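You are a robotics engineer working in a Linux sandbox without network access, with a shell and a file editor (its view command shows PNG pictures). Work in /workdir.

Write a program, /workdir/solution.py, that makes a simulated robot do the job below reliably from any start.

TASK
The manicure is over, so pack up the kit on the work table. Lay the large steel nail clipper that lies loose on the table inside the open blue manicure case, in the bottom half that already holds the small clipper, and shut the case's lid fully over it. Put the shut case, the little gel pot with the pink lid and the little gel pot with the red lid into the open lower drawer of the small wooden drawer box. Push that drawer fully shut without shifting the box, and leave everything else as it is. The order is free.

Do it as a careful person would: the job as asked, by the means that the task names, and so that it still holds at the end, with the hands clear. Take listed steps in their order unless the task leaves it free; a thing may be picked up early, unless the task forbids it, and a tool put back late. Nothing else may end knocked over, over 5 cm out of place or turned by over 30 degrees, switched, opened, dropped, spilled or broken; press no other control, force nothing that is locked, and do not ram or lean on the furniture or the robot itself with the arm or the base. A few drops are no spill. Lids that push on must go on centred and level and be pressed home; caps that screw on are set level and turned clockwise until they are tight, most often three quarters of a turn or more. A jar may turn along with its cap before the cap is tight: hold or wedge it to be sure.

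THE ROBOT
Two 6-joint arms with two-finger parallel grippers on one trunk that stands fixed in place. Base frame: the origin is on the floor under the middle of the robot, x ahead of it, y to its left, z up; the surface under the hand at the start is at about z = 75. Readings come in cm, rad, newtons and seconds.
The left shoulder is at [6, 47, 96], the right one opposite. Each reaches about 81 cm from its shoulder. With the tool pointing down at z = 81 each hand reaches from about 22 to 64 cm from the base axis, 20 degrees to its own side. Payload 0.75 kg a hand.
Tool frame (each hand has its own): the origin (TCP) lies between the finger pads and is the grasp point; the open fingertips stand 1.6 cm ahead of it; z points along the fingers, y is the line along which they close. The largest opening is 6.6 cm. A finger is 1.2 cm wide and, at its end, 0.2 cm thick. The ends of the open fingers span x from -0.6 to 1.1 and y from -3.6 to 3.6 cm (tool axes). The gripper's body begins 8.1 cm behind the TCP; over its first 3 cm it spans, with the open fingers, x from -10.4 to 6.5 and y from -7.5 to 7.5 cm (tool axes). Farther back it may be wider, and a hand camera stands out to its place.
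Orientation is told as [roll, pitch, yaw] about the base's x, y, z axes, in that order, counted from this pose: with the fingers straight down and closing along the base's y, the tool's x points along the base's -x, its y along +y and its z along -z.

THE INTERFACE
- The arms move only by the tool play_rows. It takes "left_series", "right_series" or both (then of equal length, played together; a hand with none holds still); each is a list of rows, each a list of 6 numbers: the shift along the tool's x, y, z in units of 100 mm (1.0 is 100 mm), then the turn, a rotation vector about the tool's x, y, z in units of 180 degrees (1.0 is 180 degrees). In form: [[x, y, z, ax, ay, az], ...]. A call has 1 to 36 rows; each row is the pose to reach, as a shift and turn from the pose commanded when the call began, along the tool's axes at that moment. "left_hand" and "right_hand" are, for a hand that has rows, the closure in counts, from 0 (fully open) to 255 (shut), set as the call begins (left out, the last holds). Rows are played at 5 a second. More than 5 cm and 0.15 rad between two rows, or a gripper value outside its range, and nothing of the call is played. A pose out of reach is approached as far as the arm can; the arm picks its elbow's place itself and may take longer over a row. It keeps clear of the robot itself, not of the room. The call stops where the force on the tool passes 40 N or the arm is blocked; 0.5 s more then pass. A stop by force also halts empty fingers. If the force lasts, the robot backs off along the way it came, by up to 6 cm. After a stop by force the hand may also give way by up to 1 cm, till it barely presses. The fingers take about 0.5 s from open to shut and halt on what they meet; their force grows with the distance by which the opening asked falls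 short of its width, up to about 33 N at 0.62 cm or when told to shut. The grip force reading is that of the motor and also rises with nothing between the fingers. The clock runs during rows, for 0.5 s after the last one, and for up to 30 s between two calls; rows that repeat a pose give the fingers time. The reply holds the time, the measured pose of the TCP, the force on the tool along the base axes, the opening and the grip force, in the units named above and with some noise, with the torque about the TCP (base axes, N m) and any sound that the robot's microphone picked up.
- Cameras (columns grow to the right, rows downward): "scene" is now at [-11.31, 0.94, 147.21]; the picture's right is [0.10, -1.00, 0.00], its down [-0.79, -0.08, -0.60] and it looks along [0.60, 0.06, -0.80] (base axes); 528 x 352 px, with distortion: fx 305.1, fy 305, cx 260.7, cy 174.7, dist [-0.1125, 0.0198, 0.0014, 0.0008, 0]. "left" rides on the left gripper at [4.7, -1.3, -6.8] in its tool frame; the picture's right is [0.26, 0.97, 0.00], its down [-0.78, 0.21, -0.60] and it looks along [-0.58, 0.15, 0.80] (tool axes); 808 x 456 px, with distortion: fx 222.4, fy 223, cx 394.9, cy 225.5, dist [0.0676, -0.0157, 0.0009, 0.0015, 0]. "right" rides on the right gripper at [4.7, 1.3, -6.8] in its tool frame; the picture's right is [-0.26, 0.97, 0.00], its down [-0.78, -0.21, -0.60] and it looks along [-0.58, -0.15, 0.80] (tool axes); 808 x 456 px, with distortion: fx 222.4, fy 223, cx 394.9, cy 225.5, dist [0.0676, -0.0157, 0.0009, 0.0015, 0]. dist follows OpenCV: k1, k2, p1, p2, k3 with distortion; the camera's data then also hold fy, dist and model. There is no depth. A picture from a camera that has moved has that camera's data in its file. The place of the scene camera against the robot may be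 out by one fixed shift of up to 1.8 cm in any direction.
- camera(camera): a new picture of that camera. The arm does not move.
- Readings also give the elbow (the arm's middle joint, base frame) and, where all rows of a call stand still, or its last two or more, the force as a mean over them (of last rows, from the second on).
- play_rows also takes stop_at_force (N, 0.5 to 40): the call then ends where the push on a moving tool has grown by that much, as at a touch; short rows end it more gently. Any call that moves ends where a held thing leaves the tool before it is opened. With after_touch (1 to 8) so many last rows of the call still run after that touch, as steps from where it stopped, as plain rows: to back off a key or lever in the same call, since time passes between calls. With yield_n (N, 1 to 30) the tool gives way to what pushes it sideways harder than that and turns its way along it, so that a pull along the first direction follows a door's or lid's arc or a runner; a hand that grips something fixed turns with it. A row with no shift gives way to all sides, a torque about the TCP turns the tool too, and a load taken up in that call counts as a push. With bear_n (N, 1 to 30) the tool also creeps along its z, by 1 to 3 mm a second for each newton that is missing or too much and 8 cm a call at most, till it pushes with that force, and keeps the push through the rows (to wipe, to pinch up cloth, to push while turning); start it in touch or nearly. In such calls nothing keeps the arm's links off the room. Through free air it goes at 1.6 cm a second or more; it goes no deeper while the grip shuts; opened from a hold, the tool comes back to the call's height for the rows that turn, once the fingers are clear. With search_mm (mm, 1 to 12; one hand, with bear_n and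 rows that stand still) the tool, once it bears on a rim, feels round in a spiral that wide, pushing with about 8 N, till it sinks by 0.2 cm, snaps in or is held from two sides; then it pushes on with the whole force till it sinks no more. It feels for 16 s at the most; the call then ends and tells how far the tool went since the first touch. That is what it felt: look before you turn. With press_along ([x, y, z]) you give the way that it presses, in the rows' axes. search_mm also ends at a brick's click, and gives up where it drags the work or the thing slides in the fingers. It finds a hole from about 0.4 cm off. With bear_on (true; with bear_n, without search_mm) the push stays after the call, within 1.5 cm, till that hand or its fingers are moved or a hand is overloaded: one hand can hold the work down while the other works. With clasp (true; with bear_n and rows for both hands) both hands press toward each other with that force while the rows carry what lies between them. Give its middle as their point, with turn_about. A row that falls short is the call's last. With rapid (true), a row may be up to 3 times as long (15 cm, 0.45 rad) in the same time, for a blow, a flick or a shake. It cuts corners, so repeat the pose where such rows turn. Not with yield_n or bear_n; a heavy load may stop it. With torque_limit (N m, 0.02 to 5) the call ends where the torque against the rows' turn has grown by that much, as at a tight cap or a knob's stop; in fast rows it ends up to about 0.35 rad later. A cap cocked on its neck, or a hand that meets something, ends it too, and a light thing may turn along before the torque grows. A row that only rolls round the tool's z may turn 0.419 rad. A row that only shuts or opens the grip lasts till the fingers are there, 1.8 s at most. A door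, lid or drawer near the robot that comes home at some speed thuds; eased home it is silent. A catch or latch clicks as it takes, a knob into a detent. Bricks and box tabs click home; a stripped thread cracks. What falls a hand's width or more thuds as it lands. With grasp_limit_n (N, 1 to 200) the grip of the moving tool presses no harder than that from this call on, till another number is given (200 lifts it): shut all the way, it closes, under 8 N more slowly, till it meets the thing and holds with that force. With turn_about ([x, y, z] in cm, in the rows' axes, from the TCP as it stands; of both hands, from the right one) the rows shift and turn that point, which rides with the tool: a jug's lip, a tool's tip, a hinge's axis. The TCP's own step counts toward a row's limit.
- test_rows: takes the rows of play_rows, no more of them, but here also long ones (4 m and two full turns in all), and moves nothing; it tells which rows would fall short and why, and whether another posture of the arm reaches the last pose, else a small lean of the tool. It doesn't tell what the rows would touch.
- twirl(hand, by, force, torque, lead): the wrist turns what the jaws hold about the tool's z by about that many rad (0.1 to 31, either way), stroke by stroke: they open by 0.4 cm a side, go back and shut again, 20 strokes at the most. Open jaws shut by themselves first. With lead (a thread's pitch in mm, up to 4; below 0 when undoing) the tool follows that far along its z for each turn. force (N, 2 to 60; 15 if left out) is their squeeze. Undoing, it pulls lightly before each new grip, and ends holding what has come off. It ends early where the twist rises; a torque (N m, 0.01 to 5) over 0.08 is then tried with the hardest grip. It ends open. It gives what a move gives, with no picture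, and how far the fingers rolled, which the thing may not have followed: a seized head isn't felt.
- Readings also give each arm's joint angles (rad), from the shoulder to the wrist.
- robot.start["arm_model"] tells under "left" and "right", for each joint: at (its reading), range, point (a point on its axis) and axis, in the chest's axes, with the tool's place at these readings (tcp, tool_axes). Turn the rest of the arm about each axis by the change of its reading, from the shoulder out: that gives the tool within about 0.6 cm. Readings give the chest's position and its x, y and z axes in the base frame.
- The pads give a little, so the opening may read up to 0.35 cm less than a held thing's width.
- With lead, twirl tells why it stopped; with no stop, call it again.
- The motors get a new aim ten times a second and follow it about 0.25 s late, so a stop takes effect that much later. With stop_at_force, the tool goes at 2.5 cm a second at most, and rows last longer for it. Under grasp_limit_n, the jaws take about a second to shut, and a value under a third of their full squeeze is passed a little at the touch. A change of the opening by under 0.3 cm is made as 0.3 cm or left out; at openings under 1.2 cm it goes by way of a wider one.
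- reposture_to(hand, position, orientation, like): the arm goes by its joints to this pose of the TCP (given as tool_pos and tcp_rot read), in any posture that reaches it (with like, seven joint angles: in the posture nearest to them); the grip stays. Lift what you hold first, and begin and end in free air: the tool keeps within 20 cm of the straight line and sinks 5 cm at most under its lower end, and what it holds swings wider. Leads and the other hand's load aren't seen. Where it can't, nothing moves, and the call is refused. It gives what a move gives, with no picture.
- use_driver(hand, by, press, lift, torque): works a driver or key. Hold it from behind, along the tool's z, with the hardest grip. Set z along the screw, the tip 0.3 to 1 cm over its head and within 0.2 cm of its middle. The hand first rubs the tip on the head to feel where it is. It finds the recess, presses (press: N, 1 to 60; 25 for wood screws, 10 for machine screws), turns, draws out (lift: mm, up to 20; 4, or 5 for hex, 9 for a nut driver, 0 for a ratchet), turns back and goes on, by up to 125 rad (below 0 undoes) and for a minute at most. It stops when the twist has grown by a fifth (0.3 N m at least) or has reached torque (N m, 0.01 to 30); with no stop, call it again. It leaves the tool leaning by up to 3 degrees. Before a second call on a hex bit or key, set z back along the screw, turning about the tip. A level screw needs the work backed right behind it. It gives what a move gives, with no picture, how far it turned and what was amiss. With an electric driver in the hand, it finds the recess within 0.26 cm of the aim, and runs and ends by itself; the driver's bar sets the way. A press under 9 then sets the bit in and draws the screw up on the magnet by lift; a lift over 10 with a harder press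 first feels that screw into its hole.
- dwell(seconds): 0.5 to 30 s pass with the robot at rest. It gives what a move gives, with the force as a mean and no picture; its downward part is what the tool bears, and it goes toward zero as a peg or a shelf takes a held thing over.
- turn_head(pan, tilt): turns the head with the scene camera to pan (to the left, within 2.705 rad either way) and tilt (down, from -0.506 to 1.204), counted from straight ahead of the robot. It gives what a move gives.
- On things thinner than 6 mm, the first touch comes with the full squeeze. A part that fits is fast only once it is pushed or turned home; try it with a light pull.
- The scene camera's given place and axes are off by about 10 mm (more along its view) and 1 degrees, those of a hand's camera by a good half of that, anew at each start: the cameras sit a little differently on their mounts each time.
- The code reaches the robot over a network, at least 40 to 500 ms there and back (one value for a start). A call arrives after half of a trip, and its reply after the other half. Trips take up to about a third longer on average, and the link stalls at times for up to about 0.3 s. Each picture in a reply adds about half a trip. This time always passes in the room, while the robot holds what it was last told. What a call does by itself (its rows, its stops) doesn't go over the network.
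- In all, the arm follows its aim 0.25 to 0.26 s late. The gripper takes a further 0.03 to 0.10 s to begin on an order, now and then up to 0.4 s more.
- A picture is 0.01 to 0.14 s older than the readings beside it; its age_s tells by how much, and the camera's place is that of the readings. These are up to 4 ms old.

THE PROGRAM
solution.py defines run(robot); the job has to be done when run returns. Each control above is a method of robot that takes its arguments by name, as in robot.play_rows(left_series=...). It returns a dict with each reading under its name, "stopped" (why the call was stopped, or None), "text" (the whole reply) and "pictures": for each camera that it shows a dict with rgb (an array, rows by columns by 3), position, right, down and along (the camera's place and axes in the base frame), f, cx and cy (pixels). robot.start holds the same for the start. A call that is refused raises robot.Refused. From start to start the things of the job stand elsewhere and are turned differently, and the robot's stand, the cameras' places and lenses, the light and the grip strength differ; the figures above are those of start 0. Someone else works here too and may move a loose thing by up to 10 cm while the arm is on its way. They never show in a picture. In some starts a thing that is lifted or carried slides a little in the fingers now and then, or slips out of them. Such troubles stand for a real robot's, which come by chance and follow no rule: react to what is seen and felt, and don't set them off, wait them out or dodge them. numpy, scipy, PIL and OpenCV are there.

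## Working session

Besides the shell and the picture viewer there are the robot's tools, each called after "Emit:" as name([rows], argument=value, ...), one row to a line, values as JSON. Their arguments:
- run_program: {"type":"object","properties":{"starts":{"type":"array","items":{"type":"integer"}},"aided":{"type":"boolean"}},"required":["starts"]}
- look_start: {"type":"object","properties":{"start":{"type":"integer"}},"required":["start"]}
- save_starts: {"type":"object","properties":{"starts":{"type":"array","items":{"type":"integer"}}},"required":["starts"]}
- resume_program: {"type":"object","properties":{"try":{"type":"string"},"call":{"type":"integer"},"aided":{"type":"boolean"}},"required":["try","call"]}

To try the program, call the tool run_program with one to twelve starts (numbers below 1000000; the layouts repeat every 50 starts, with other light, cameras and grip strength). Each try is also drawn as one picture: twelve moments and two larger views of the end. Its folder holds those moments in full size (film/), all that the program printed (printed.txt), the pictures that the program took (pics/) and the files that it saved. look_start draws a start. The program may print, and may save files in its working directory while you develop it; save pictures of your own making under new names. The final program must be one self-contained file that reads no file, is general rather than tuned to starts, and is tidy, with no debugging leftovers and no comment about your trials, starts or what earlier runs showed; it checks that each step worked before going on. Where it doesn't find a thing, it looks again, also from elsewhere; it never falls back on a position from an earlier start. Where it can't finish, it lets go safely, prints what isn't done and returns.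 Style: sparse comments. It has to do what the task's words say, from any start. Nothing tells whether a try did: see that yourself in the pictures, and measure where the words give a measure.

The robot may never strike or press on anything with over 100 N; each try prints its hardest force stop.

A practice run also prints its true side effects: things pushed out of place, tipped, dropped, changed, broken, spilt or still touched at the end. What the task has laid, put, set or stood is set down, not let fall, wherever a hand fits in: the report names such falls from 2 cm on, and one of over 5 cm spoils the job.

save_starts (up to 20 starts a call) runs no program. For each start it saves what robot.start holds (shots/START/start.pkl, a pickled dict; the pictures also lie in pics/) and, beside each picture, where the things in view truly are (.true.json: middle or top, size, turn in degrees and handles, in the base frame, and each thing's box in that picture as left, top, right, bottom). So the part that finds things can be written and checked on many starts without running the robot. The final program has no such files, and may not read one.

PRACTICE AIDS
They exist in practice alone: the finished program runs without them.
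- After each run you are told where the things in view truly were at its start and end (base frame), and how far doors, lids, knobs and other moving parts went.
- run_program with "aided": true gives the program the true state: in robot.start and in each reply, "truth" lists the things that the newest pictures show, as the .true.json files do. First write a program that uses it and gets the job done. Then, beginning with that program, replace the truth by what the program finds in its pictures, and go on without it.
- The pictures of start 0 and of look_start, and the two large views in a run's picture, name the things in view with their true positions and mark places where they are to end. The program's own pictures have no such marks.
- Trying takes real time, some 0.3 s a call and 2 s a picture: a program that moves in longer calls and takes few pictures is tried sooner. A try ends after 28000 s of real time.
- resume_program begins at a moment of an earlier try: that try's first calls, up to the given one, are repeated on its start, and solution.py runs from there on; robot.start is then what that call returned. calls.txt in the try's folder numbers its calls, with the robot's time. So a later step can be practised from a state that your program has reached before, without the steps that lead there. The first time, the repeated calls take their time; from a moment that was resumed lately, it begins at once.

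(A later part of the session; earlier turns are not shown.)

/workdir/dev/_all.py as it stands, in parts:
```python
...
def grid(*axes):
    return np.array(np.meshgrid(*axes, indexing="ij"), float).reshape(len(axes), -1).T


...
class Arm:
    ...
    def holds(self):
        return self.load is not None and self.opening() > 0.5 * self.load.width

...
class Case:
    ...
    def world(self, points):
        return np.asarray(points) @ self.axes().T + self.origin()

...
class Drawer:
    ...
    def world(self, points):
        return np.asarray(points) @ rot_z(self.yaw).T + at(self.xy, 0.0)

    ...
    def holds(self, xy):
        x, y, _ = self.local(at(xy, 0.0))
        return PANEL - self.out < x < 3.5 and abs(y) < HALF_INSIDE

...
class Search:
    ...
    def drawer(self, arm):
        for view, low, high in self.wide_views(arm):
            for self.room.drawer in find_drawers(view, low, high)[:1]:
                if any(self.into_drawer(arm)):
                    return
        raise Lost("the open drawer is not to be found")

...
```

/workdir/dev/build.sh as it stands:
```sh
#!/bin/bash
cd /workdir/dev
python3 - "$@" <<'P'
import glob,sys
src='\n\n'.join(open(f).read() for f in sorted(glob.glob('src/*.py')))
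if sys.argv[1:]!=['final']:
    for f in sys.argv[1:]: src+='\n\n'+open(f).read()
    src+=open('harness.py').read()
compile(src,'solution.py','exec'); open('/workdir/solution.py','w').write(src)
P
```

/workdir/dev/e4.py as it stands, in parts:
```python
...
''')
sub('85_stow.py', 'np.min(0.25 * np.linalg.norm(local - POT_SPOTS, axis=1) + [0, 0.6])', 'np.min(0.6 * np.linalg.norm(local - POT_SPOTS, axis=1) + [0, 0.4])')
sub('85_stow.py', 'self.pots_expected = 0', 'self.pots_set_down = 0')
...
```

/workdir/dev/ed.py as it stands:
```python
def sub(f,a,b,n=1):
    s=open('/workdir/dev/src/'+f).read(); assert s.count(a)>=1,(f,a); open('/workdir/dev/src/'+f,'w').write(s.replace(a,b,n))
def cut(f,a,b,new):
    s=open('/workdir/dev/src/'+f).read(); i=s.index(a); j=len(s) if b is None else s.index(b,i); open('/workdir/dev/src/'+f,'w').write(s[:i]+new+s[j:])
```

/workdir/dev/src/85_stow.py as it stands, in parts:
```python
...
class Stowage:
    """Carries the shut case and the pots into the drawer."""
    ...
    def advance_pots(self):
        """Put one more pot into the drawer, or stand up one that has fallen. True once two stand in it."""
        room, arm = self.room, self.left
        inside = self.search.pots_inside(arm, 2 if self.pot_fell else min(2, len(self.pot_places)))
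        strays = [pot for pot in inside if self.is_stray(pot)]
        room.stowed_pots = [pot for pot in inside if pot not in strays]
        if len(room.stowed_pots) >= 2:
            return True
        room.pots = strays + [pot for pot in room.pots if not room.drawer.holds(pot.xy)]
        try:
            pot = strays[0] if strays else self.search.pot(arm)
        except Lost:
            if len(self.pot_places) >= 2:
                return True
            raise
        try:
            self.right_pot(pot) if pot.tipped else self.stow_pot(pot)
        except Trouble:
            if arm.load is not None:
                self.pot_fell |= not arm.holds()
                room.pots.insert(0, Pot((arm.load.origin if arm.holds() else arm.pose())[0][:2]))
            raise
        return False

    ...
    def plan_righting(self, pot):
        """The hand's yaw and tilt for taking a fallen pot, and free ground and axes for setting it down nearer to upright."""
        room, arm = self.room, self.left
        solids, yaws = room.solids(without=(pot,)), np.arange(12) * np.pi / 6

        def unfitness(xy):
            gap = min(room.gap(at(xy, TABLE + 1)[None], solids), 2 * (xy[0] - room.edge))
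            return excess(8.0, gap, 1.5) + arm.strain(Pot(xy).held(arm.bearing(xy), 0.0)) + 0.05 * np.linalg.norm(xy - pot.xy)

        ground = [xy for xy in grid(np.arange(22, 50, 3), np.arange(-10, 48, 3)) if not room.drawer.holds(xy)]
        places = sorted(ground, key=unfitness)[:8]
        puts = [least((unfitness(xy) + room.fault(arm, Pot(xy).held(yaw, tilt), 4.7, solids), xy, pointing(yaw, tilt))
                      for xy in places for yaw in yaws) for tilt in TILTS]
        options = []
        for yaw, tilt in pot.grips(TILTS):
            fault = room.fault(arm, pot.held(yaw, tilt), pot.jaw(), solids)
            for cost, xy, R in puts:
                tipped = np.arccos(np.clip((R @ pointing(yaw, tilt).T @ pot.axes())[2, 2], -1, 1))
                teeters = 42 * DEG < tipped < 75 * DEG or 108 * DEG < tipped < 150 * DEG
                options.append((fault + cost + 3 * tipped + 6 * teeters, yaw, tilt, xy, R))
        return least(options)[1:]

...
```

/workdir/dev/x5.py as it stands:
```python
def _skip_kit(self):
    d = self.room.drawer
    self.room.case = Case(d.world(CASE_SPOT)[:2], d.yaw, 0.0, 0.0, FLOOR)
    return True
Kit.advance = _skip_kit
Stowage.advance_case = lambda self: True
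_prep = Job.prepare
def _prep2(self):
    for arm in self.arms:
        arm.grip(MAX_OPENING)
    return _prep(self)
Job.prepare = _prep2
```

Emit:
resume_program(try="023_start1", call=190, aided=true)

```text
start 1: the program ran to its end; ended at 415 s after 49 calls; force stops 0; side effects: red gel tipped; picture: runs/025_start1/film.png
truly, at the start (base frame, cm): large nail clipper middle [44.0, -33.6, 75.1], turned 159.0 degrees; manicure case middle [43.8, -10.9, 75.7], turned 32.0 degrees; blue manicure case lid middle [41.5, -7.3, 79.1], turned to 92.3 degrees (shut 0.0, open 180.0); inside of the drawer box lower drawer top [44.8, 15.0, 76.6], turned -90.0 degrees; pink gel pot middle [37.0, 37.0, 76.0], turned -90.0 degrees; red gel pot middle [27.0, 35.0, 76.0], turned -90.0 degrees; drawer box lower drawer middle [44.5, 15.0, 77.8], slid to 14.0 (shut 0.0, open 14.5); pink gel pot lid middle [37.0, 37.0, 76.9], turned -90.0 degrees; drawer box upper drawer middle [58.5, 15.0, 84.4], slid to 0.0 (shut 0.0, open 14.5); red gel pot lid middle [27.0, 35.0, 76.9], turned -90.0 degrees; blue set small nail clipper lever middle [42.2, -10.3, 75.8], turned to -0.0 degrees (shut 0.0, open 174.0); blue set small clipper elastic middle [41.8, -10.5, 75.7], slid to 0.24 (shut 0.0, open 0.6); blue set small nail clipper jaw middle [42.1, -10.3, 75.7], turned to -0.0 degrees (shut 0.0, open 2.0); small nail clipper middle [41.7, -10.6, 75.5], turned 32.0 degrees; blue set spare elastic middle [42.5, -11.6, 75.5], slid to -0.0 (shut 0.0, open 0.6); blue set large clipper elastic middle [43.3, -12.8, 75.6], slid to -0.0 (shut 0.0, open 0.6)
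truly, at the end (base frame, cm): manicure case middle [44.8, 10.7, 77.1], turned 0.0 degrees; blue manicure case lid middle [44.8, 10.7, 78.4], turned to 1.0 degrees (shut 0.0, open 180.0); inside of the drawer box lower drawer top [44.8, 15.0, 76.6], turned -90.0 degrees; pink gel pot middle [46.8, 20.1, 77.6], turned -120.0 degrees; red gel pot middle [46.4, 24.0, 78.5], turned -13.0 degrees; drawer box lower drawer middle [44.5, 15.0, 77.8], slid to 14.0 (shut 0.0, open 14.5); gel brush middle [47.3, -45.1, 75.4], turned -86.0 degrees; gold ring middle [46.0, 40.7, 75.2], turned -90.0 degrees; silver ring middle [47.1, 38.1, 75.2], turned -90.0 degrees; red gel pot lid middle [46.6, 24.8, 78.5], turned -13.0 degrees; dial middle [56.0, -45.0, 79.8], turned to 0.0 degrees (shut 0.0, open 355.0); lid middle [54.5, 37.5, 79.8], turned -70.0 degrees; practice nail on a white stand middle [40.0, -63.0, 76.6], turned -90.0 degrees; night light switch middle [33.6, -70.0, 81.4], turned to -10.0 degrees (shut -10.0, open 10.0); pink gel pot lid middle [46.8, 20.1, 78.5], turned -120.0 degrees; kitchen timer middle [56.0, -45.0, 76.7], turned -90.0 degrees
truly, parts that move: blue manicure case lid turns from 0 (shut) to 180 (open) degrees: 92.3 at the start, -0 to 94.1 on the way, 1 at the end; drawer box lower drawer slides from 0 (shut) to 145 (open) mm: 140 at the start, 139.9 to 140 on the way, 140 at the end; drawer box upper drawer slides from 0 (shut) to 145 (open) mm: 0 at the start, 0 to 0 on the way, 0 at the end; blue set small nail clipper lever turns from 0 (shut) to 174 (open) degrees: -0 at the start, -0 to -0 on the way, -0 at the end; blue set small clipper elastic slides from 0 (shut) to 6 (open) mm: 2.4 at the start, 2.4 to 2.4 on the way, 2.4 at the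 end; blue set small nail clipper jaw turns from 0 (shut) to 2 (open) degrees: -0 at the start, -0 to -0 on the way, -0 at the end; blue set spare elastic slides from 0 (shut) to 6 (open) mm: -0 at the start, -0 to -0 on the way, -0 at the end; blue set large clipper elastic slides from 0 (shut) to 6 (open) mm: -0 at the start, -0 to 2.1 on the way, 2 at the end
Not done: putting the pots into the drawer, shutting the drawer (a gel pot is not to be found within the left hand's reach).
```

```bash
cd /workdir/dev; python3 - <<'E'
from ed import *
sub('85_stow.py','''            if len(self.pot_places) >= 2:
                return True
            raise
''','''            if self.pot_fell and len(self.pot_places) < 2:
                raise
            finished, self.pot_fell = self.pot_fell, True
            return finished
''')
sub('85_stow.py','''        ground = [xy for xy in grid(np.arange(22, 50, 3), np.arange(-10, 48, 3)) if not room.drawer.holds(xy)]
        places = sorted(ground, key=unfitness)[:8]
''','''        ground = room.drawer.world(grid(np.arange(-31, -6, 3), np.arange(-27, 28, 3), [0]))[:, :2]
        places = sorted((xy for xy in ground if not room.drawer.holds(xy)), key=unfitness)[:8]
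''')
E
cat >> x5.py <<'E'
_si = Stowage.__init__
def _si2(self, *a):
    _si(self, *a); self.pot_fell = True
Stowage.__init__ = _si2
E
./build.sh x5.py
```

```text
(no output)
```

Emit:
resume_program(try="023_start1", call=190, aided=true)

```text
start 1: the program ran to its end; ended at 531 s after 104 calls; force stops 1, the hardest at 40 N; side effects: red gel tipped; red gel was dropped, not set down; picture: runs/026_start1/film.png
truly, at the start (base frame, cm): large nail clipper middle [44.0, -33.6, 75.1], turned 159.0 degrees; manicure case middle [43.8, -10.9, 75.7], turned 32.0 degrees; blue manicure case lid middle [41.5, -7.3, 79.1], turned to 92.3 degrees (shut 0.0, open 180.0); inside of the drawer box lower drawer top [44.8, 15.0, 76.6], turned -90.0 degrees; pink gel pot middle [37.0, 37.0, 76.0], turned -90.0 degrees; red gel pot middle [27.0, 35.0, 76.0], turned -90.0 degrees; drawer box lower drawer middle [44.5, 15.0, 77.8], slid to 14.0 (shut 0.0, open 14.5); pink gel pot lid middle [37.0, 37.0, 76.9], turned -90.0 degrees; drawer box upper drawer middle [58.5, 15.0, 84.4], slid to 0.0 (shut 0.0, open 14.5); red gel pot lid middle [27.0, 35.0, 76.9], turned -90.0 degrees; blue set small nail clipper lever middle [42.2, -10.3, 75.8], turned to -0.0 degrees (shut 0.0, open 174.0); blue set small clipper elastic middle [41.8, -10.5, 75.7], slid to 0.24 (shut 0.0, open 0.6); blue set small nail clipper jaw middle [42.1, -10.3, 75.7], turned to -0.0 degrees (shut 0.0, open 2.0); small nail clipper middle [41.7, -10.6, 75.5], turned 32.0 degrees; blue set spare elastic middle [42.5, -11.6, 75.5], slid to -0.0 (shut 0.0, open 0.6); blue set large clipper elastic middle [43.3, -12.8, 75.6], slid to -0.0 (shut 0.0, open 0.6)
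truly, at the end (base frame, cm): manicure case middle [45.7, 10.6, 77.1], turned 0.0 degrees; blue manicure case lid middle [45.7, 10.7, 78.4], turned to 1.0 degrees (shut 0.0, open 180.0); inside of the drawer box lower drawer top [45.7, 15.0, 76.6], turned -90.0 degrees; pink gel pot middle [44.5, 18.7, 77.6], turned -89.0 degrees; red gel pot middle [46.9, 23.7, 77.9], turned 29.0 degrees; drawer box lower drawer middle [45.3, 15.0, 77.8], slid to 13.1 (shut 0.0, open 14.5); gel brush middle [47.3, -45.1, 75.4], turned -86.0 degrees; gold ring middle [46.0, 40.7, 75.2], turned -90.0 degrees; silver ring middle [47.1, 38.1, 75.2], turned -90.0 degrees; dial middle [56.0, -45.0, 79.8], turned to 0.0 degrees (shut 0.0, open 355.0); lid middle [54.5, 37.5, 79.8], turned -70.0 degrees; red gel pot lid middle [46.9, 23.7, 77.1], turned 29.0 degrees; practice nail on a white stand middle [40.0, -63.0, 76.6], turned -90.0 degrees; pink gel pot lid middle [44.5, 18.7, 78.5], turned -89.0 degrees; night light switch middle [33.6, -70.0, 81.4], turned to -10.0 degrees (shut -10.0, open 10.0); kitchen timer middle [56.0, -45.0, 76.7], turned -90.0 degrees
truly, parts that move: blue manicure case lid turns from 0 (shut) to 180 (open) degrees: 92.3 at the start, 1 to 92.3 on the way, 1 at the end; drawer box lower drawer slides from 0 (shut) to 145 (open) mm: 140 at the start, 127.7 to 140 on the way, 131 at the end; drawer box upper drawer slides from 0 (shut) to 145 (open) mm: 0 at the start, 0 to 0 on the way, 0 at the end; blue set small nail clipper lever turns from 0 (shut) to 174 (open) degrees: -0 at the start, -0 to -0 on the way, -0 at the end; blue set small clipper elastic slides from 0 (shut) to 6 (open) mm: 2.4 at the start, 2.4 to 2.4 on the way, 2.4 at the end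; blue set small nail clipper jaw turns from 0 (shut) to 2 (open) degrees: -0 at the start, -0 to -0 on the way, -0 at the end; blue set spare elastic slides from 0 (shut) to 6 (open) mm: -0 at the start, -0 to -0 on the way, -0 at the end; blue set large clipper elastic slides from 0 (shut) to 6 (open) mm: -0 at the start, -0 to -0 on the way, -0 at the end
Trying again: the left arm was stopped: stopped in row 1 (left hand): the force on the tool passed its limit at 40 N (the readings are from after the stop); the commanded pose is now the measured one.
Trying again: the load does not get down to its place.
Not done: putting the pots into the drawer, shutting the drawer (a gel pot is not to be found within the left hand's reach).
```

```bash
cd /workdir/dev; sed -n '/advance_pots/,$p' ../runs/026_start1/out.txt | grep -vE 'lid|fit_|T (manic|drawer)' | cut -c1-140 | sed -n '1,62p'
```

```text
>> advance_pots .
13 play l 12 337.9 [43.33, 14.59, 93.73] [-2 -1  4] F [-15  13  -4] op 6.57
14 camera left
15 play l 4 340.3 [40.69, 12.6, 93.07] [-2  0  4] F [ 16 -15   1] op 6.57
16 camera left
17 play l 8 343.5 [44.32, 17.04, 93.94] [-2  2 44] F [-1  0 -7] op 6.57
18 camera left
  = pots_inside L[2.34 1.14 0.26] (Pot([44.91 23.68] tip 180 yaw 0 s 0.49))
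>> right_pot . Pot([44.91 23.68] tip 180 yaw 0 s 0.49)
  = plan_righting (3.14, -0.17, [26.67 13.29], R[  0. -15. 180.])
19 play l 36 353.0 [44.4, 23.49, 86.03] [   3    9 -175] F [ 13 -10  -3] op 6.57
20 play l 4 354.5 [44.37, 23.73, 83.6] [   3   10 -180] F [ 3 -3  7] op 6.57
21 camera left
  = sight_pot L[2.34 1.14 0.26] Pot([46.01 23.78] tip 180 yaw 0 s 0.90)
22 play l 3 356.5 [46.02, 23.69, 82.47] [   3   11 -179] F [-13   8  21] op 4.93
      T red gel pot [47.0, 23.7, 77.9] 29.0 180
      T x lower drawer [45.4, 15.0, 77.8] 13.04
23 play l 1 357.4 [46.06, 23.68, 82.21] [   3   11 -180] F [-2  4 27] op 4.93
      T red gel pot [47.1, 23.7, 77.8] 29.0 178
      T x lower drawer [45.6, 15.0, 77.6] 12.83
24 play l 1 358.3 [46.1, 23.68, 82.2] [  3  11 180] F [ 1  2 33] op 4.96
      T red gel pot [47.2, 23.7, 77.8] 29.0 178
      T x lower drawer [45.6, 15.0, 77.6] 12.79
25 play l 1 359.2 [46.1, 23.7, 82.21] [  3  11 180] F [ 4  3 38] op 4.93
      T x lower drawer [45.6, 15.0, 77.6] 12.77
26 play l 1 360.4 [46.23, 23.71, 82.5] [  3  12 180] F [-4  2  3] op 4.87 stopped in row 1 (left hand): the force on the tool passed its lim
      T red gel pot [47.3, 23.7, 77.9] 29.0 180
      T x lower drawer [45.7, 15.0, 77.8] 12.77
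!! right_pot Stopped('the left arm was stopped: stopped in row 1 (left hand): the force on the tool passed its limit at 40 N (the readings a
!! advance_pots Stopped('the left arm was stopped: stopped in row 1 (left hand): the force on the tool passed its limit at 40 N (the reading
>> let_go .
27 play l 4 362.1 [46.25, 23.67, 82.48] [  3  12 180] F [ 6 -3  4] op 6.08
28 play l 3 363.4 [46.14, 23.36, 84.61] [   5   12 -179] F [ -2   2 -10] op 6.08
29 play l 6 365.4 [46.28, 23.69, 91.11] [  3  13 180] F [ 0  2 -8] op 6.08
>> advance_pots .
30 play l 34 372.9 [43.64, 14.3, 93.41] [-2  1  4] F [ 7 -6 -4] op 6.57
31 camera left
32 play l 4 375.4 [41.14, 12.24, 93.84] [-2  1  4] F [ 12 -10  -1] op 6.57
33 camera left
34 play l 8 378.5 [44.47, 16.5, 93.82] [-2  3 44] F [ 13 -11   0] op 6.57
35 camera left
  = pots_inside L[2.02 1.1  0.31] (Pot([46.6  23.69] tip 180 yaw 0 s 0.41))
36 play l 18 383.2 [38.81, 38.02, 87.64] [ -2  -2 -15] F [14 -4 -2] op 6.57
37 camera left
  = sight_pot L[2.02 1.1  0.31] Pot([37.07 36.68] tip 0 yaw 0 s 0.97)
38 play l 28 390.3 [36.07, 36.17, 80.74] [   1  -14 -149] F [4 0 6] op 6.57
39 camera left
  = sight_pot L[2.02 1.1  0.31] Pot([36.93 36.99] tip 0 yaw 0 s 0.95)
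40 play l 4 392.3 [36.37, 36.82, 79.26] [   2  -12 -150] F [ 3 -2  5] op 5.98
41 play l 1 393.3 [36.61, 36.8, 79.57] [   2  -11 -151] F [13 -2 -5] op 5.98
42 play l 5 394.9 [36.44, 36.69, 77.07] [   2  -11 -150] F [2 0 6] op 5.98
43 play l 4 396.6 [36.49, 36.68, 77.02] [   2  -11 -150] F [-1  2  5] op 3.63
      T pink gel pot [37.0, 36.9, 76.1] -90.0 0
44 play l 8 398.9 [36.58, 36.69, 85.91] [   2  -11 -150] F [ -2   1 -10] op 3.63
      T pink gel pot [37.2, 37.2, 84.9] -90.0 1
45 play l 16 402.8 [39.93, 18.53, 86.09] [   1  -11 -150] F [-15  11  -1] op 3.63
      T pink gel pot [40.6, 19.1, 85.1] -90.0 2
46 camera left
>> lower . L[1.39 1.52 0.29] ([43.77 18.54 77.42], R[   0.  -10. -150.]) 7.00
47 play l 5 404.8 [43.58, 18.51, 85.6] [   2  -11 -150] F [-16   9  -1] op 3.63
      T pink gel pot [44.3, 19.0, 84.6] -89.0 2
48 play l 8 407.1 [43.72, 18.59, 79.89] [   2  -10 -150] F [ 3 -3  5] op 3.63
```

```bash
cd /workdir/dev; sed -n '/^48 play/,$p' ../runs/026_start1/out.txt | grep -vE 'lid|fit_shut|T (manic|drawer)' | cut -c1-130 | grep -E '^(4[89]|5[0-3]) |T red|!!|>>|= ' | sed -n '1,40p'
```

```text
48 play l 8 407.1 [43.72, 18.59, 79.89] [   2  -10 -150] F [ 3 -3  5] op 3.63
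49 play l 2 408.2 [43.69, 18.57, 79.44] [   2  -10 -151] F [ 4 -1  5] op 3.63
50 play l 2 409.3 [43.69, 18.58, 79.06] [   2  -10 -151] F [ 4 -1  6] op 3.63
51 play l 2 410.4 [43.71, 18.59, 78.77] [   2  -10 -151] F [ 2 -2  6] op 3.63
52 play l 2 411.6 [43.72, 18.54, 78.71] [   2  -10 -151] F [-1  1 10] op 3.63
  = touch_down L[1.39 1.52 0.29] -0.07
53 play l 4 413.3 [43.76, 18.47, 78.44] [   2  -10 -151] F [ 5 -2  6] op 4.74
>> advance_pots .
  = fit_drawer (Drawer([53.37 15.29] yaw 3.8 out 15.10 s 0.55), [ 0.01 -0.01  0.16])
  = fit_drawer (Drawer([53.59 15.42] yaw 3.7 out 15.10 s 0.70), [ 0.01  0.01 -0.15])
  = fit_drawer (Drawer([51.11 14.97] yaw 3.3 out 15.28 s 0.45), [-0.   -0.01  0.15])
  = pots_inside L[2.36 1.72 0.45] (Pot([43.73 18.82] tip 0 yaw 0 s 0.99))
  = sight_pot L[2.36 1.72 0.45] Pot([44.1  18.94] tip 0 yaw 0 s 0.97)
  = fit_drawer (Drawer([49.67 15.34] yaw 4.2 out 15.28 s 0.42), [-0.   -0.   -0.04])
>> lower . L[2.36 1.72 0.45] ([41.09 18.38 77.42], R[  0.  10. 180.]) 7.00
      T red gel pot [47.0, 23.7, 77.8] 29.0 178
  = touch_down L[2.36 1.72 0.45] 1.43
!! lower Trouble('the load does not get down to its place')
!! advance_pots Trouble('the load does not get down to its place')
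>> let_go .
      T red gel pot [46.9, 23.7, 77.9] 29.0 180
  = touch_down L[2.36 1.72 0.45] 0.53
>> advance_pots .
  = fit_drawer (Drawer([51.33 15.25] yaw 3.7 out 15.28 s 0.50), [-0.    0.   -0.16])
  = fit_drawer (Drawer([53.3 15.5] yaw 3.9 out 15.36 s 0.51), [-0.   -0.   -0.02])
  = fit_drawer (Drawer([52.93 15.08] yaw 3.5 out 15.46 s 0.43), [-0.    0.01  0.08])
  = pots_inside L[2.22 1.32 0.27] (Pot([44.08 18.62] tip 0 yaw 0 s 0.99))
!! advance_pots Lost("a gel pot is not to be found within the left hand's reach")
>> let_go .
```

```bash
cd /workdir/dev; wc -l src/*.py; cat build.sh; cat src/60_room.py
```

```text
  125 src/10_base.py
  231 src/20_arm.py
  172 src/30_view.py
  186 src/40_case.py
  117 src/50_small.py
  180 src/55_drawer.py
  121 src/57_pot.py
   98 src/60_room.py
  164 src/70_search.py
  198 src/80_kit.py
  266 src/85_stow.py
   69 src/88_shut.py
   71 src/90_job.py
 1998 total
#!/bin/bash
cd /workdir/dev
python3 - "$@" <<'P'
import glob,sys
src='\n\n'.join(open(f).read() for f in sorted(glob.glob('src/*.py')))
if sys.argv[1:]!=['final']:
    for f in sys.argv[1:]: src+='\n\n'+open(f).read()
    src+=open('harness.py').read()
compile(src,'solution.py','exec'); open('/workdir/solution.py','w').write(src)
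P
TABLE_LOW, TABLE_HIGH = np.array([19.0, -60.0]), np.array([72.0, 58.0])
CRUISE = TABLE + 9.5
# The crowded parts of the table, counted from the foot of the box's front; the hands keep out of them.
CROWDED = np.array([[[11, -110, 0], [40, -HALF_BOX, 24]], [[1.5, -110, 0], [11, -47, 5]], [[2.5, -110, 0], [40, -63, 42]],
                    [[-24, -110, 0], [2.5, -71, 6]], [[-5, HALF_BOX + 3, 0], [30, 60, 6.5]]])


def table_edge(view):
    """How near to the robot the table's top begins."""
    top = TopView(view, [10, -25], [60, 15], TABLE, 0.5)
    wood = (warmth(top.rgb) > 0.6 * warmth(view.table_colour())) & (top.rgb[..., 0] > 0.4 * view.table_colour()[0]) & top.valid
    return float(np.median(top.points[0, wood.argmax(1), 0]))


class Room:
    """What is known of the things on the table, and the ways that a hand can take among them."""

    def __init__(self):
        self.drawer, self.case, self.clipper = None, None, None
        self.pots, self.stowed_pots = [], []
        self.edge = 0.0

    def floor(self, xy):
        return FLOOR if self.drawer is not None and self.drawer.holds(xy) else TABLE

    def place_drawer(self, drawer):
        """Take a better estimate of the drawer; what lies in it goes along."""
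        for thing in (self.case, *self.stowed_pots):
            if thing is not None and self.drawer.holds(thing.xy):
                thing.xy = drawer.world(self.drawer.local(at(thing.xy, 0.0)))[:2]
        self.drawer = drawer

    def fixtures(self):
        crowded = [Solid(at(self.drawer.xy, TABLE), 0.0, CROWDED)] if self.drawer is not None else []
        return [Solid(np.zeros(3), 0.0, STAND), *crowded]

    def is_open_ground(self, xy):
        return self.gap(at(xy, TABLE + 1)[None], self.fixtures()) > -1.0

    def solids(self, without=()):
        solids = self.fixtures()
        for thing in (self.drawer, self.case, self.clipper, *self.pots, *self.stowed_pots):
            if thing is not None and not any(thing is other for other in without):
                solids.append(thing.solid())
        return solids

    def gap(self, points, solids):
        return min(solid.gap(points) for solid in solids)

    def fault(self, arm, pose, opening, solids, margin=1.8):
        """Zero where a hand can come down to this pose with ease, about four where it cannot."""
        fault = max(arm.strain(pose), arm.strain(raised(pose, 6)))
        if fault > 8:
            return steep(fault) + 10
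        points = hand_points(opening, arm.sign) @ pose[1].T + pose[0]
        return steep(fault) + steep(excess(margin, self.gap(points, solids), margin / 3))

    def route(self, arm, goal, height):
        """Up to a height, across and down, turning the way that the wrist's range allows."""
        (a, R0), (b, R1) = arm.pose(), goal
        a, b = at(a, max(a[2], height)), at(b, max(b[2], height))
        turn = wrap(np.arctan2(-R1[0, 1], R1[1, 1]) - np.arctan2(-R0[0, 1], R0[1, 1]))
        options = []
        for angle in (turn, turn - np.copysign(2 * np.pi, turn)):
            rest = vec_of(rot_z(-angle) @ R1 @ R0.T)
            shares = np.linspace(0, 1, 2 + int(max(abs(angle) / 0.35, np.linalg.norm(b - a) / 3)))
            poses = [(a + t * (b - a), rot_z(t * angle) @ rot_vec(t * rest) @ R0) for t in shares]
            options.append((np.abs(np.diff([arm.joints_for(pose)[5] for pose in poses])).sum(), poses))
        return least(options)[1]

    def travel(self, arm, goal, height=CRUISE, opening=None, without=()):
        points = hand_points(max(arm.opening(), opening or 0), arm.sign)
        if arm.load is not None:
            points = np.vstack([points, arm.load.points()])
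        solids = self.solids(without)
        for level in np.arange(height, TABLE + 30):
            poses = self.route(arm, goal, level)
            if self.gap(np.vstack([points @ R.T + tip for tip, R in poses]), solids) > 1.3:
                break
        if poses[0][0][2] > arm.pose()[0][2] + 1:
            arm.move(poses[0], step=1.5 if arm.load else 2.5)
        arm.doubt()
        arm.follow(poses[1:] + [goal] * bool(poses[-1][0][2] > goal[0][2]), step=2.0 if arm.load else 3.2, opening=opening)

    def overlook(self, arm, xy, yaw=None, distance=11.0):
        """The fault and pose of a hand that looks at a place, if possible along the line that yaw gives."""
        yaw = arm.bearing(xy) if yaw is None else yaw
        options, solids = [], self.solids()
        target = at(xy, self.floor(xy) + 0.4) + grid([-2, 0, 2], [-2, 0, 2], [0])
        screens = [self.case.solid()] if self.case is not None and not self.case.is_shut() and not self.case.covers(xy) else []
        for turn in np.arange(8) * np.pi / 4:
            for tilt in np.array([-30, -15, 0, 15, 30, 42]) * DEG:
                R = pointing(yaw + turn, tilt)
                pose = at(xy, self.floor(xy)) + R[:, 2] * distance / R[2, 2], R
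                liking = 0.8 * abs(np.sin(turn)) + abs(tilt) + 0.1 * abs(wrap(yaw + turn - arm.bearing(xy)))
                hidden = sum(screen.hides(target, pose[0] + R @ (arm.mount[0] - TIP)).mean() for screen in screens)
                options.append((self.fault(arm, pose, MAX_OPENING, solids, 3.0) + liking + 4 * hidden, pose))
        return least(options)
```

```bash
cd /workdir/dev; cat src/85_stow.py
```

```text
CASE_SPOT = np.array([-6.6, -4.3, 0.0])
POT_SPOTS = np.array([[-5.0, 5.0, 0.0], [-10.0, 4.0, 0.0]])
TILTS = np.array([-38, -25, -10, 0, 15, 35, 50]) * DEG


class Stowage:
    """Carries the shut case and the pots into the drawer."""

    def __init__(self, room, search, left, right):
        self.room, self.search, self.left, self.right = room, search, left, right
        self.too_far, self.case_set_down = False, False
        self.pot_places, self.pot_fell = [], False

    def case_spot(self, yaw):
        drawer = self.room.drawer
        return Case(drawer.world(CASE_SPOT)[:2], drawer.yaw + yaw, 0.0, 0.0, FLOOR)

    def stowing_grips(self):
        """The left hand's grips on the case that suit the drawer, each with its fault and the case's turn there."""
        room = self.room
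        solids = room.solids(without=(room.case,))
        options = [least((room.fault(self.left, self.case_spot(yaw).place(grip), MAX_OPENING, solids), grip, yaw) for yaw in FLIPS)
                   for grip in CASE_GRIPS]
        return [option for option in options if option[0] < least(options)[0] + 2.0]

    def best_grip(self, arm, case, grips, solids):
        return least((option[0] + self.room.fault(arm, case.place(option[1]), MAX_OPENING, solids), *option[1:]) for option in grips)

    def advance_case(self):
        """Bring the case a step nearer to its place. True once it lies in the drawer."""
        room, grips = self.room, self.stowing_grips()

        def stretch():
            return self.best_grip(self.left, room.case, grips, room.solids(without=(room.case,)))[0] - least(grips)[0]

        arm, other = (self.left, self.right) if room.drawer.holds(room.case.xy) or stretch() < 1.5 else (self.right, self.left)
        self.search.park(other)
        case = self.search.case(arm)
        if not case.is_shut():
            raise Lost("the case has sprung open")
        if room.drawer.holds(case.xy):
            if self.case_set_down or stretch() > 3.0:
                return True
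            if arm is self.left:
                self.stow(case, grips)
        elif arm is self.left:
            self.too_far = stretch() > 2.2
            if not self.too_far:
                self.stow(case, grips)
        elif self.too_far or stretch() > 1.5:
            self.hand_over(case, grips)
        return False

    def stow(self, case, grips):
        room, arm = self.room, self.left
        _, grip, yaw = self.best_grip(arm, case, grips, room.solids(without=(case,)))
        tip, R = self.case_spot(yaw).place(grip)
        if not any(self.search.into_drawer(arm, (tip + 11.0 * UP - 2.0 * heading(room.drawer.yaw), R))):
            raise Trouble("the drawer cannot be made out")
        self.take_case(arm, grip)
        self.set_case(arm, self.case_spot(yaw), 7.5)
        self.case_set_down = True

    def plan_handover(self, case, stowing):
        """Cost, the right hand's grip, and a place for the case where the left hand can take it."""
        room, arm = self.room, self.right
        solids = room.solids(without=(case,))
        grips = [(room.fault(arm, case.place(g), MAX_OPENING, solids) + 0.5 * tilt_of(g[1]), g) for g in CASE_GRIPS]
        grips = [option for option in grips if option[0] < least(grips)[0] + 0.8]
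        best = (np.inf, None, None)
        for xy in sorted(grid(np.arange(24, 52, 2), np.arange(-16, 10, 2)), key=lambda xy: np.linalg.norm(xy - case.xy)):
            if max(np.linalg.norm(xy - a.shoulder[:2]) for a in (self.left, arm)) > 70 or room.drawer.holds(xy):
                continue
            for yaw in np.arange(0, np.pi, np.pi / 8):
                spot = Case(xy, yaw, 0.0, 0.0)
                outline = spot.world(SHELL[::4])
                gap = room.gap(outline, solids)
                if gap < 2.5 or outline[:, 0].min() < room.edge + 1.5:
                    continue
                cost = excess(4.0, gap, 1.5) + 0.02 * np.linalg.norm(xy - case.xy)
                if cost + least(grips)[0] + least(stowing)[0] < best[0]:
                    cost += self.best_grip(self.left, spot, stowing, solids)[0]
                    for turned in (spot, replace(spot, yaw=yaw + np.pi)) * int(cost + least(grips)[0] < best[0]):
                        fault, grip = self.best_grip(arm, turned, grips, solids)
                        best = least([best, (cost + fault, grip, turned)])
        return best

    def hand_over(self, case, stowing):
        _, grip, spot = self.plan_handover(case, stowing)
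        if spot is None:
            raise Lost("there is no place to hand the case over")
        self.take_case(self.right, grip)
        self.set_case(self.right, spot, 2.5)

    def set_case(self, arm, spot, rise):
        try:
            self.room.travel(arm, raised(spot.place(arm.load.grip), rise), height=TABLE + 2.0)
            self.lower(arm, spot.place(self.refresh_grip(arm)), rise - 0.5)
        except Trouble:
            self.note_case(arm.load.origin if arm.holds() else arm.pose(), arm.load.grip)
            raise
        self.note_case(arm.pose(), arm.load.grip)
        release(arm, MAX_OPENING)

    def note_case(self, pose, grip):
        """Remember the case where a hand at this pose leaves it."""
        frame = pose[1] @ grip[1].T
        xy = (pose[0] - frame @ grip[0])[:2]
        self.room.case = Case(xy, np.arctan2(frame[1, 0], frame[0, 0]), 0.0, 0.0, self.room.floor(xy))

    def take_case(self, arm, grip):
        room, case = self.room, self.room.case
        room.travel(arm, raised(case.place(grip), 5.5), opening=MAX_OPENING, without=(case,))
        for height, radius in ((2.7, 2.5), (2.7, 0.0)):
            view = arm.look()
            seen, fix = find_shut_case(view, case, radius, case.floor) if radius else fit_shut_case(view, case)
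            if seen.score < 0.6 or abs(wrap(seen.yaw - case.yaw)) > 0.5:
                raise Trouble("the case is not where it was")
            arm.learn(view, fix)
            room.case = case = seen
            arm.settle(raised(case.place(grip), height), within=(0.4, 0.12, 0.6))
        pose = case.place(grip)
        arm.move(pose, step=0.5)
        if (arm.miss(pose) > (0.9, 0.6, 0.6)).any():
            raise Trouble("the fingers did not get past the case")
        if not 5.4 < arm.grip(0.0) < 6.4:
            raise Trouble("the case was missed")
        tip, R = arm.pose()
        arm.load = Load((case.local(tip) * [1, 0, 1], grip[1]), SHUT_BLOCK, arm.opening(), (tip, R))
        room.case = None

    def refresh_grip(self, arm):
        """See how the case now sits between the fingers."""
        (place, axes), view = arm.load.grip, arm.look()
        tip, R = view.tip_pose()
        view = view.shifted(vec_of(axes @ R.T), np.zeros(3))
        view.load, view.spread = None, np.array([0.03, 0.15, 0.6])
        origin = view.tip_pose()[0] - place
        case, fix = fit_shut_case(view, Case(origin[:2], 0.0, 0.0, 0.0, origin[2] - 1.0))
        if case.score > 0.5:
            tip, R = view.fixed(fix).tip_pose()
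            arm.load.grip = case.local(tip), case.axes().T @ R
        return arm.load.grip

    def lower(self, arm, pose, rise):
        arm.move(raised(pose, rise), step=1.5)
        arm.settle(raised(pose, rise), within=(0.4, 0.4, 0.8))
        if arm.touch_down(pose) > 1.4:
            raise Trouble("the load does not get down to its place")

    def pot_spot(self, local):
        return Pot(self.room.drawer.world(local)[:2], FLOOR)

    def plan_pot(self, pot):
        """Fault, the hand's tilt, its yaw for taking the pot, the place in the drawer and its yaw there."""
        room, arm = self.room, self.left
        solids, yaws = room.solids(without=(pot,)), np.arange(12) * np.pi / 6
        rim = POT_RADIUS * np.array([heading(a) for a in yaws])

        def crowding(local):
            gap = room.gap(at(self.pot_spot(local).xy, FLOOR + 1) + rim, solids)
            return excess(1.1, gap, 0.3) + np.min(0.6 * np.linalg.norm(local - POT_SPOTS, axis=1) + [0, 0.4])

        places = []
        for cost, p in sorted(((crowding(p), p) for p in grid(np.arange(-11, -3), np.arange(-8, 9), [0])), key=lambda o: o[0]):
            if len(places) < 6 and all(np.linalg.norm(p - other) > 1.2 for _, other in places):
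                places.append((cost, p))
        options = []
        for tilt in np.array([-30, -20, -10, 0, 10, 20, 30]) * DEG:
            put = least((cost + room.fault(arm, self.pot_spot(p).held(yaw, tilt), 4.6, solids), p, yaw) for cost, p in places for yaw in yaws)
            pick = least((room.fault(arm, pot.held(yaw, tilt), pot.jaw(), solids, 2.4) + 0.1 * abs(wrap(yaw - put[2])), yaw) for yaw in yaws)
            options.append((pick[0] + put[0] + 0.3 * abs(tilt), tilt, pick[1], *put[1:]))
        return least(options)

    def advance_pots(self):
        """Put one more pot into the drawer, or stand up one that has fallen. True once two stand in it."""
        room, arm = self.room, self.left
        inside = self.search.pots_inside(arm, 2 if self.pot_fell else min(2, len(self.pot_places)))
        strays = [pot for pot in inside if self.is_stray(pot)]
        room.stowed_pots = [pot for pot in inside if pot not in strays]
        if len(room.stowed_pots) >= 2:
            return True
        room.pots = strays + [pot for pot in room.pots if not room.drawer.holds(pot.xy)]
        try:
            pot = strays[0] if strays else self.search.pot(arm)
        except Lost:
            if self.pot_fell and len(self.pot_places) < 2:
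                raise
            finished, self.pot_fell = self.pot_fell, True
            return finished
        try:
            self.right_pot(pot) if pot.tipped else self.stow_pot(pot)
        except Trouble:
            if arm.load is not None:
                self.pot_fell |= not arm.holds()
                room.pots.insert(0, Pot((arm.load.origin if arm.holds() else arm.pose())[0][:2]))
            raise
        return False

    def is_stray(self, pot):
        """Whether a pot has fallen into the drawer, rather than been set down, and the hand can get at it."""
        if not pot.tipped and any(np.linalg.norm(self.room.drawer.local(pot.centre()) - p) < 2.0 for p in self.pot_places):
            return False
        solids = self.room.solids(without=(*self.room.pots, *self.room.stowed_pots))
        return min(self.room.fault(self.left, pot.held(*grip), pot.jaw(), solids, 0.9) for grip in pot.grips(TILTS)) < 3.0

    def take_pot(self, pot, yaw, tilt):
        room, arm = self.room, self.left
        room.travel(arm, raised(pot.held(yaw, tilt), 5.0), opening=MAX_OPENING, without=(pot,))
        seen = self.search.sight_pot(arm, arm.look(), pot, 2.0)
        if seen is None or seen.tipped != pot.tipped or abs(wrap(seen.yaw - pot.yaw)) > 0.5:
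            raise Trouble("the pot is not where it was")
        pose = seen.held(yaw + seen.yaw - pot.yaw, tilt)
        arm.move(raised(pose, 2.5), step=1.2, opening=pot.jaw())
        arm.settle(raised(pose, 2.5), within=(0.2, 0.3, 0.6))
        arm.move(pose, step=0.6)
        if not 3.1 < arm.grip(0.0) < 4.2:
            raise Trouble("the pot was missed")
        grip = (pose[0] - seen.centre()) @ seen.axes(), seen.axes().T @ pose[1]
        arm.load = Load(grip, POT_BLOCK, arm.opening(), arm.pose())
        room.pots.remove(seen)

    def stow_pot(self, pot):
        room, arm = self.room, self.left
        _, tilt, pick_yaw, place, put_yaw = self.plan_pot(pot)
        self.take_pot(pot, pick_yaw, tilt)
        room.travel(arm, raised(self.pot_spot(place + [-3, 0, 0]).held(put_yaw, tilt), 7.5))
        self.search.sight_drawer(arm, arm.look(), 1.2, 0.1)
        self.lower(arm, self.pot_spot(place).held(put_yaw, tilt), 7.0)
        self.pot_places.append(at(place, FLOOR + POT_HEIGHT / 2))
        release(arm, 4.7)

    def plan_righting(self, pot):
        """The hand's yaw and tilt for taking a fallen pot, and free ground and axes for setting it down nearer to upright."""
        room, arm = self.room, self.left
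        solids, yaws = room.solids(without=(pot,)), np.arange(12) * np.pi / 6

        def unfitness(xy):
            gap = min(room.gap(at(xy, TABLE + 1)[None], solids), 2 * (xy[0] - room.edge))
            return excess(8.0, gap, 1.5) + arm.strain(Pot(xy).held(arm.bearing(xy), 0.0)) + 0.05 * np.linalg.norm(xy - pot.xy)

        ground = room.drawer.world(grid(np.arange(-31, -6, 3), np.arange(-27, 28, 3), [0]))[:, :2]
        places = sorted((xy for xy in ground if not room.drawer.holds(xy)), key=unfitness)[:8]
        puts = [least((unfitness(xy) + room.fault(arm, Pot(xy).held(yaw, tilt), 4.7, solids), xy, pointing(yaw, tilt))
                      for xy in places for yaw in yaws) for tilt in TILTS]
        options = []
        for yaw, tilt in pot.grips(TILTS):
            fault = room.fault(arm, pot.held(yaw, tilt), pot.jaw(), solids)
            for cost, xy, R in puts:
                tipped = np.arccos(np.clip((R @ pointing(yaw, tilt).T @ pot.axes())[2, 2], -1, 1))
                teeters = 42 * DEG < tipped < 75 * DEG or 108 * DEG < tipped < 150 * DEG
                options.append((fault + cost + 3 * tipped + 6 * teeters, yaw, tilt, xy, R))
        return least(options)[1:]

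    def right_pot(self, pot):
        room, arm = self.room, self.left
        yaw, tilt, xy, R = self.plan_righting(pot)
        self.take_pot(pot, yaw, tilt)
        tip, axes = arm.load.grip
        lid = R @ axes[2]
        left = Pot(xy, TABLE, 0.0, np.arccos(np.clip(lid[2], -1, 1)), np.arctan2(lid[1], lid[0]))
        pose = left.centre() + R @ (tip @ axes), R
        room.travel(arm, raised(pose, 3.0), height=TABLE + 4.0)
        self.lower(arm, pose, 2.5)
        room.pots.insert(0, Pot(xy))
        release(arm, 4.7)
```

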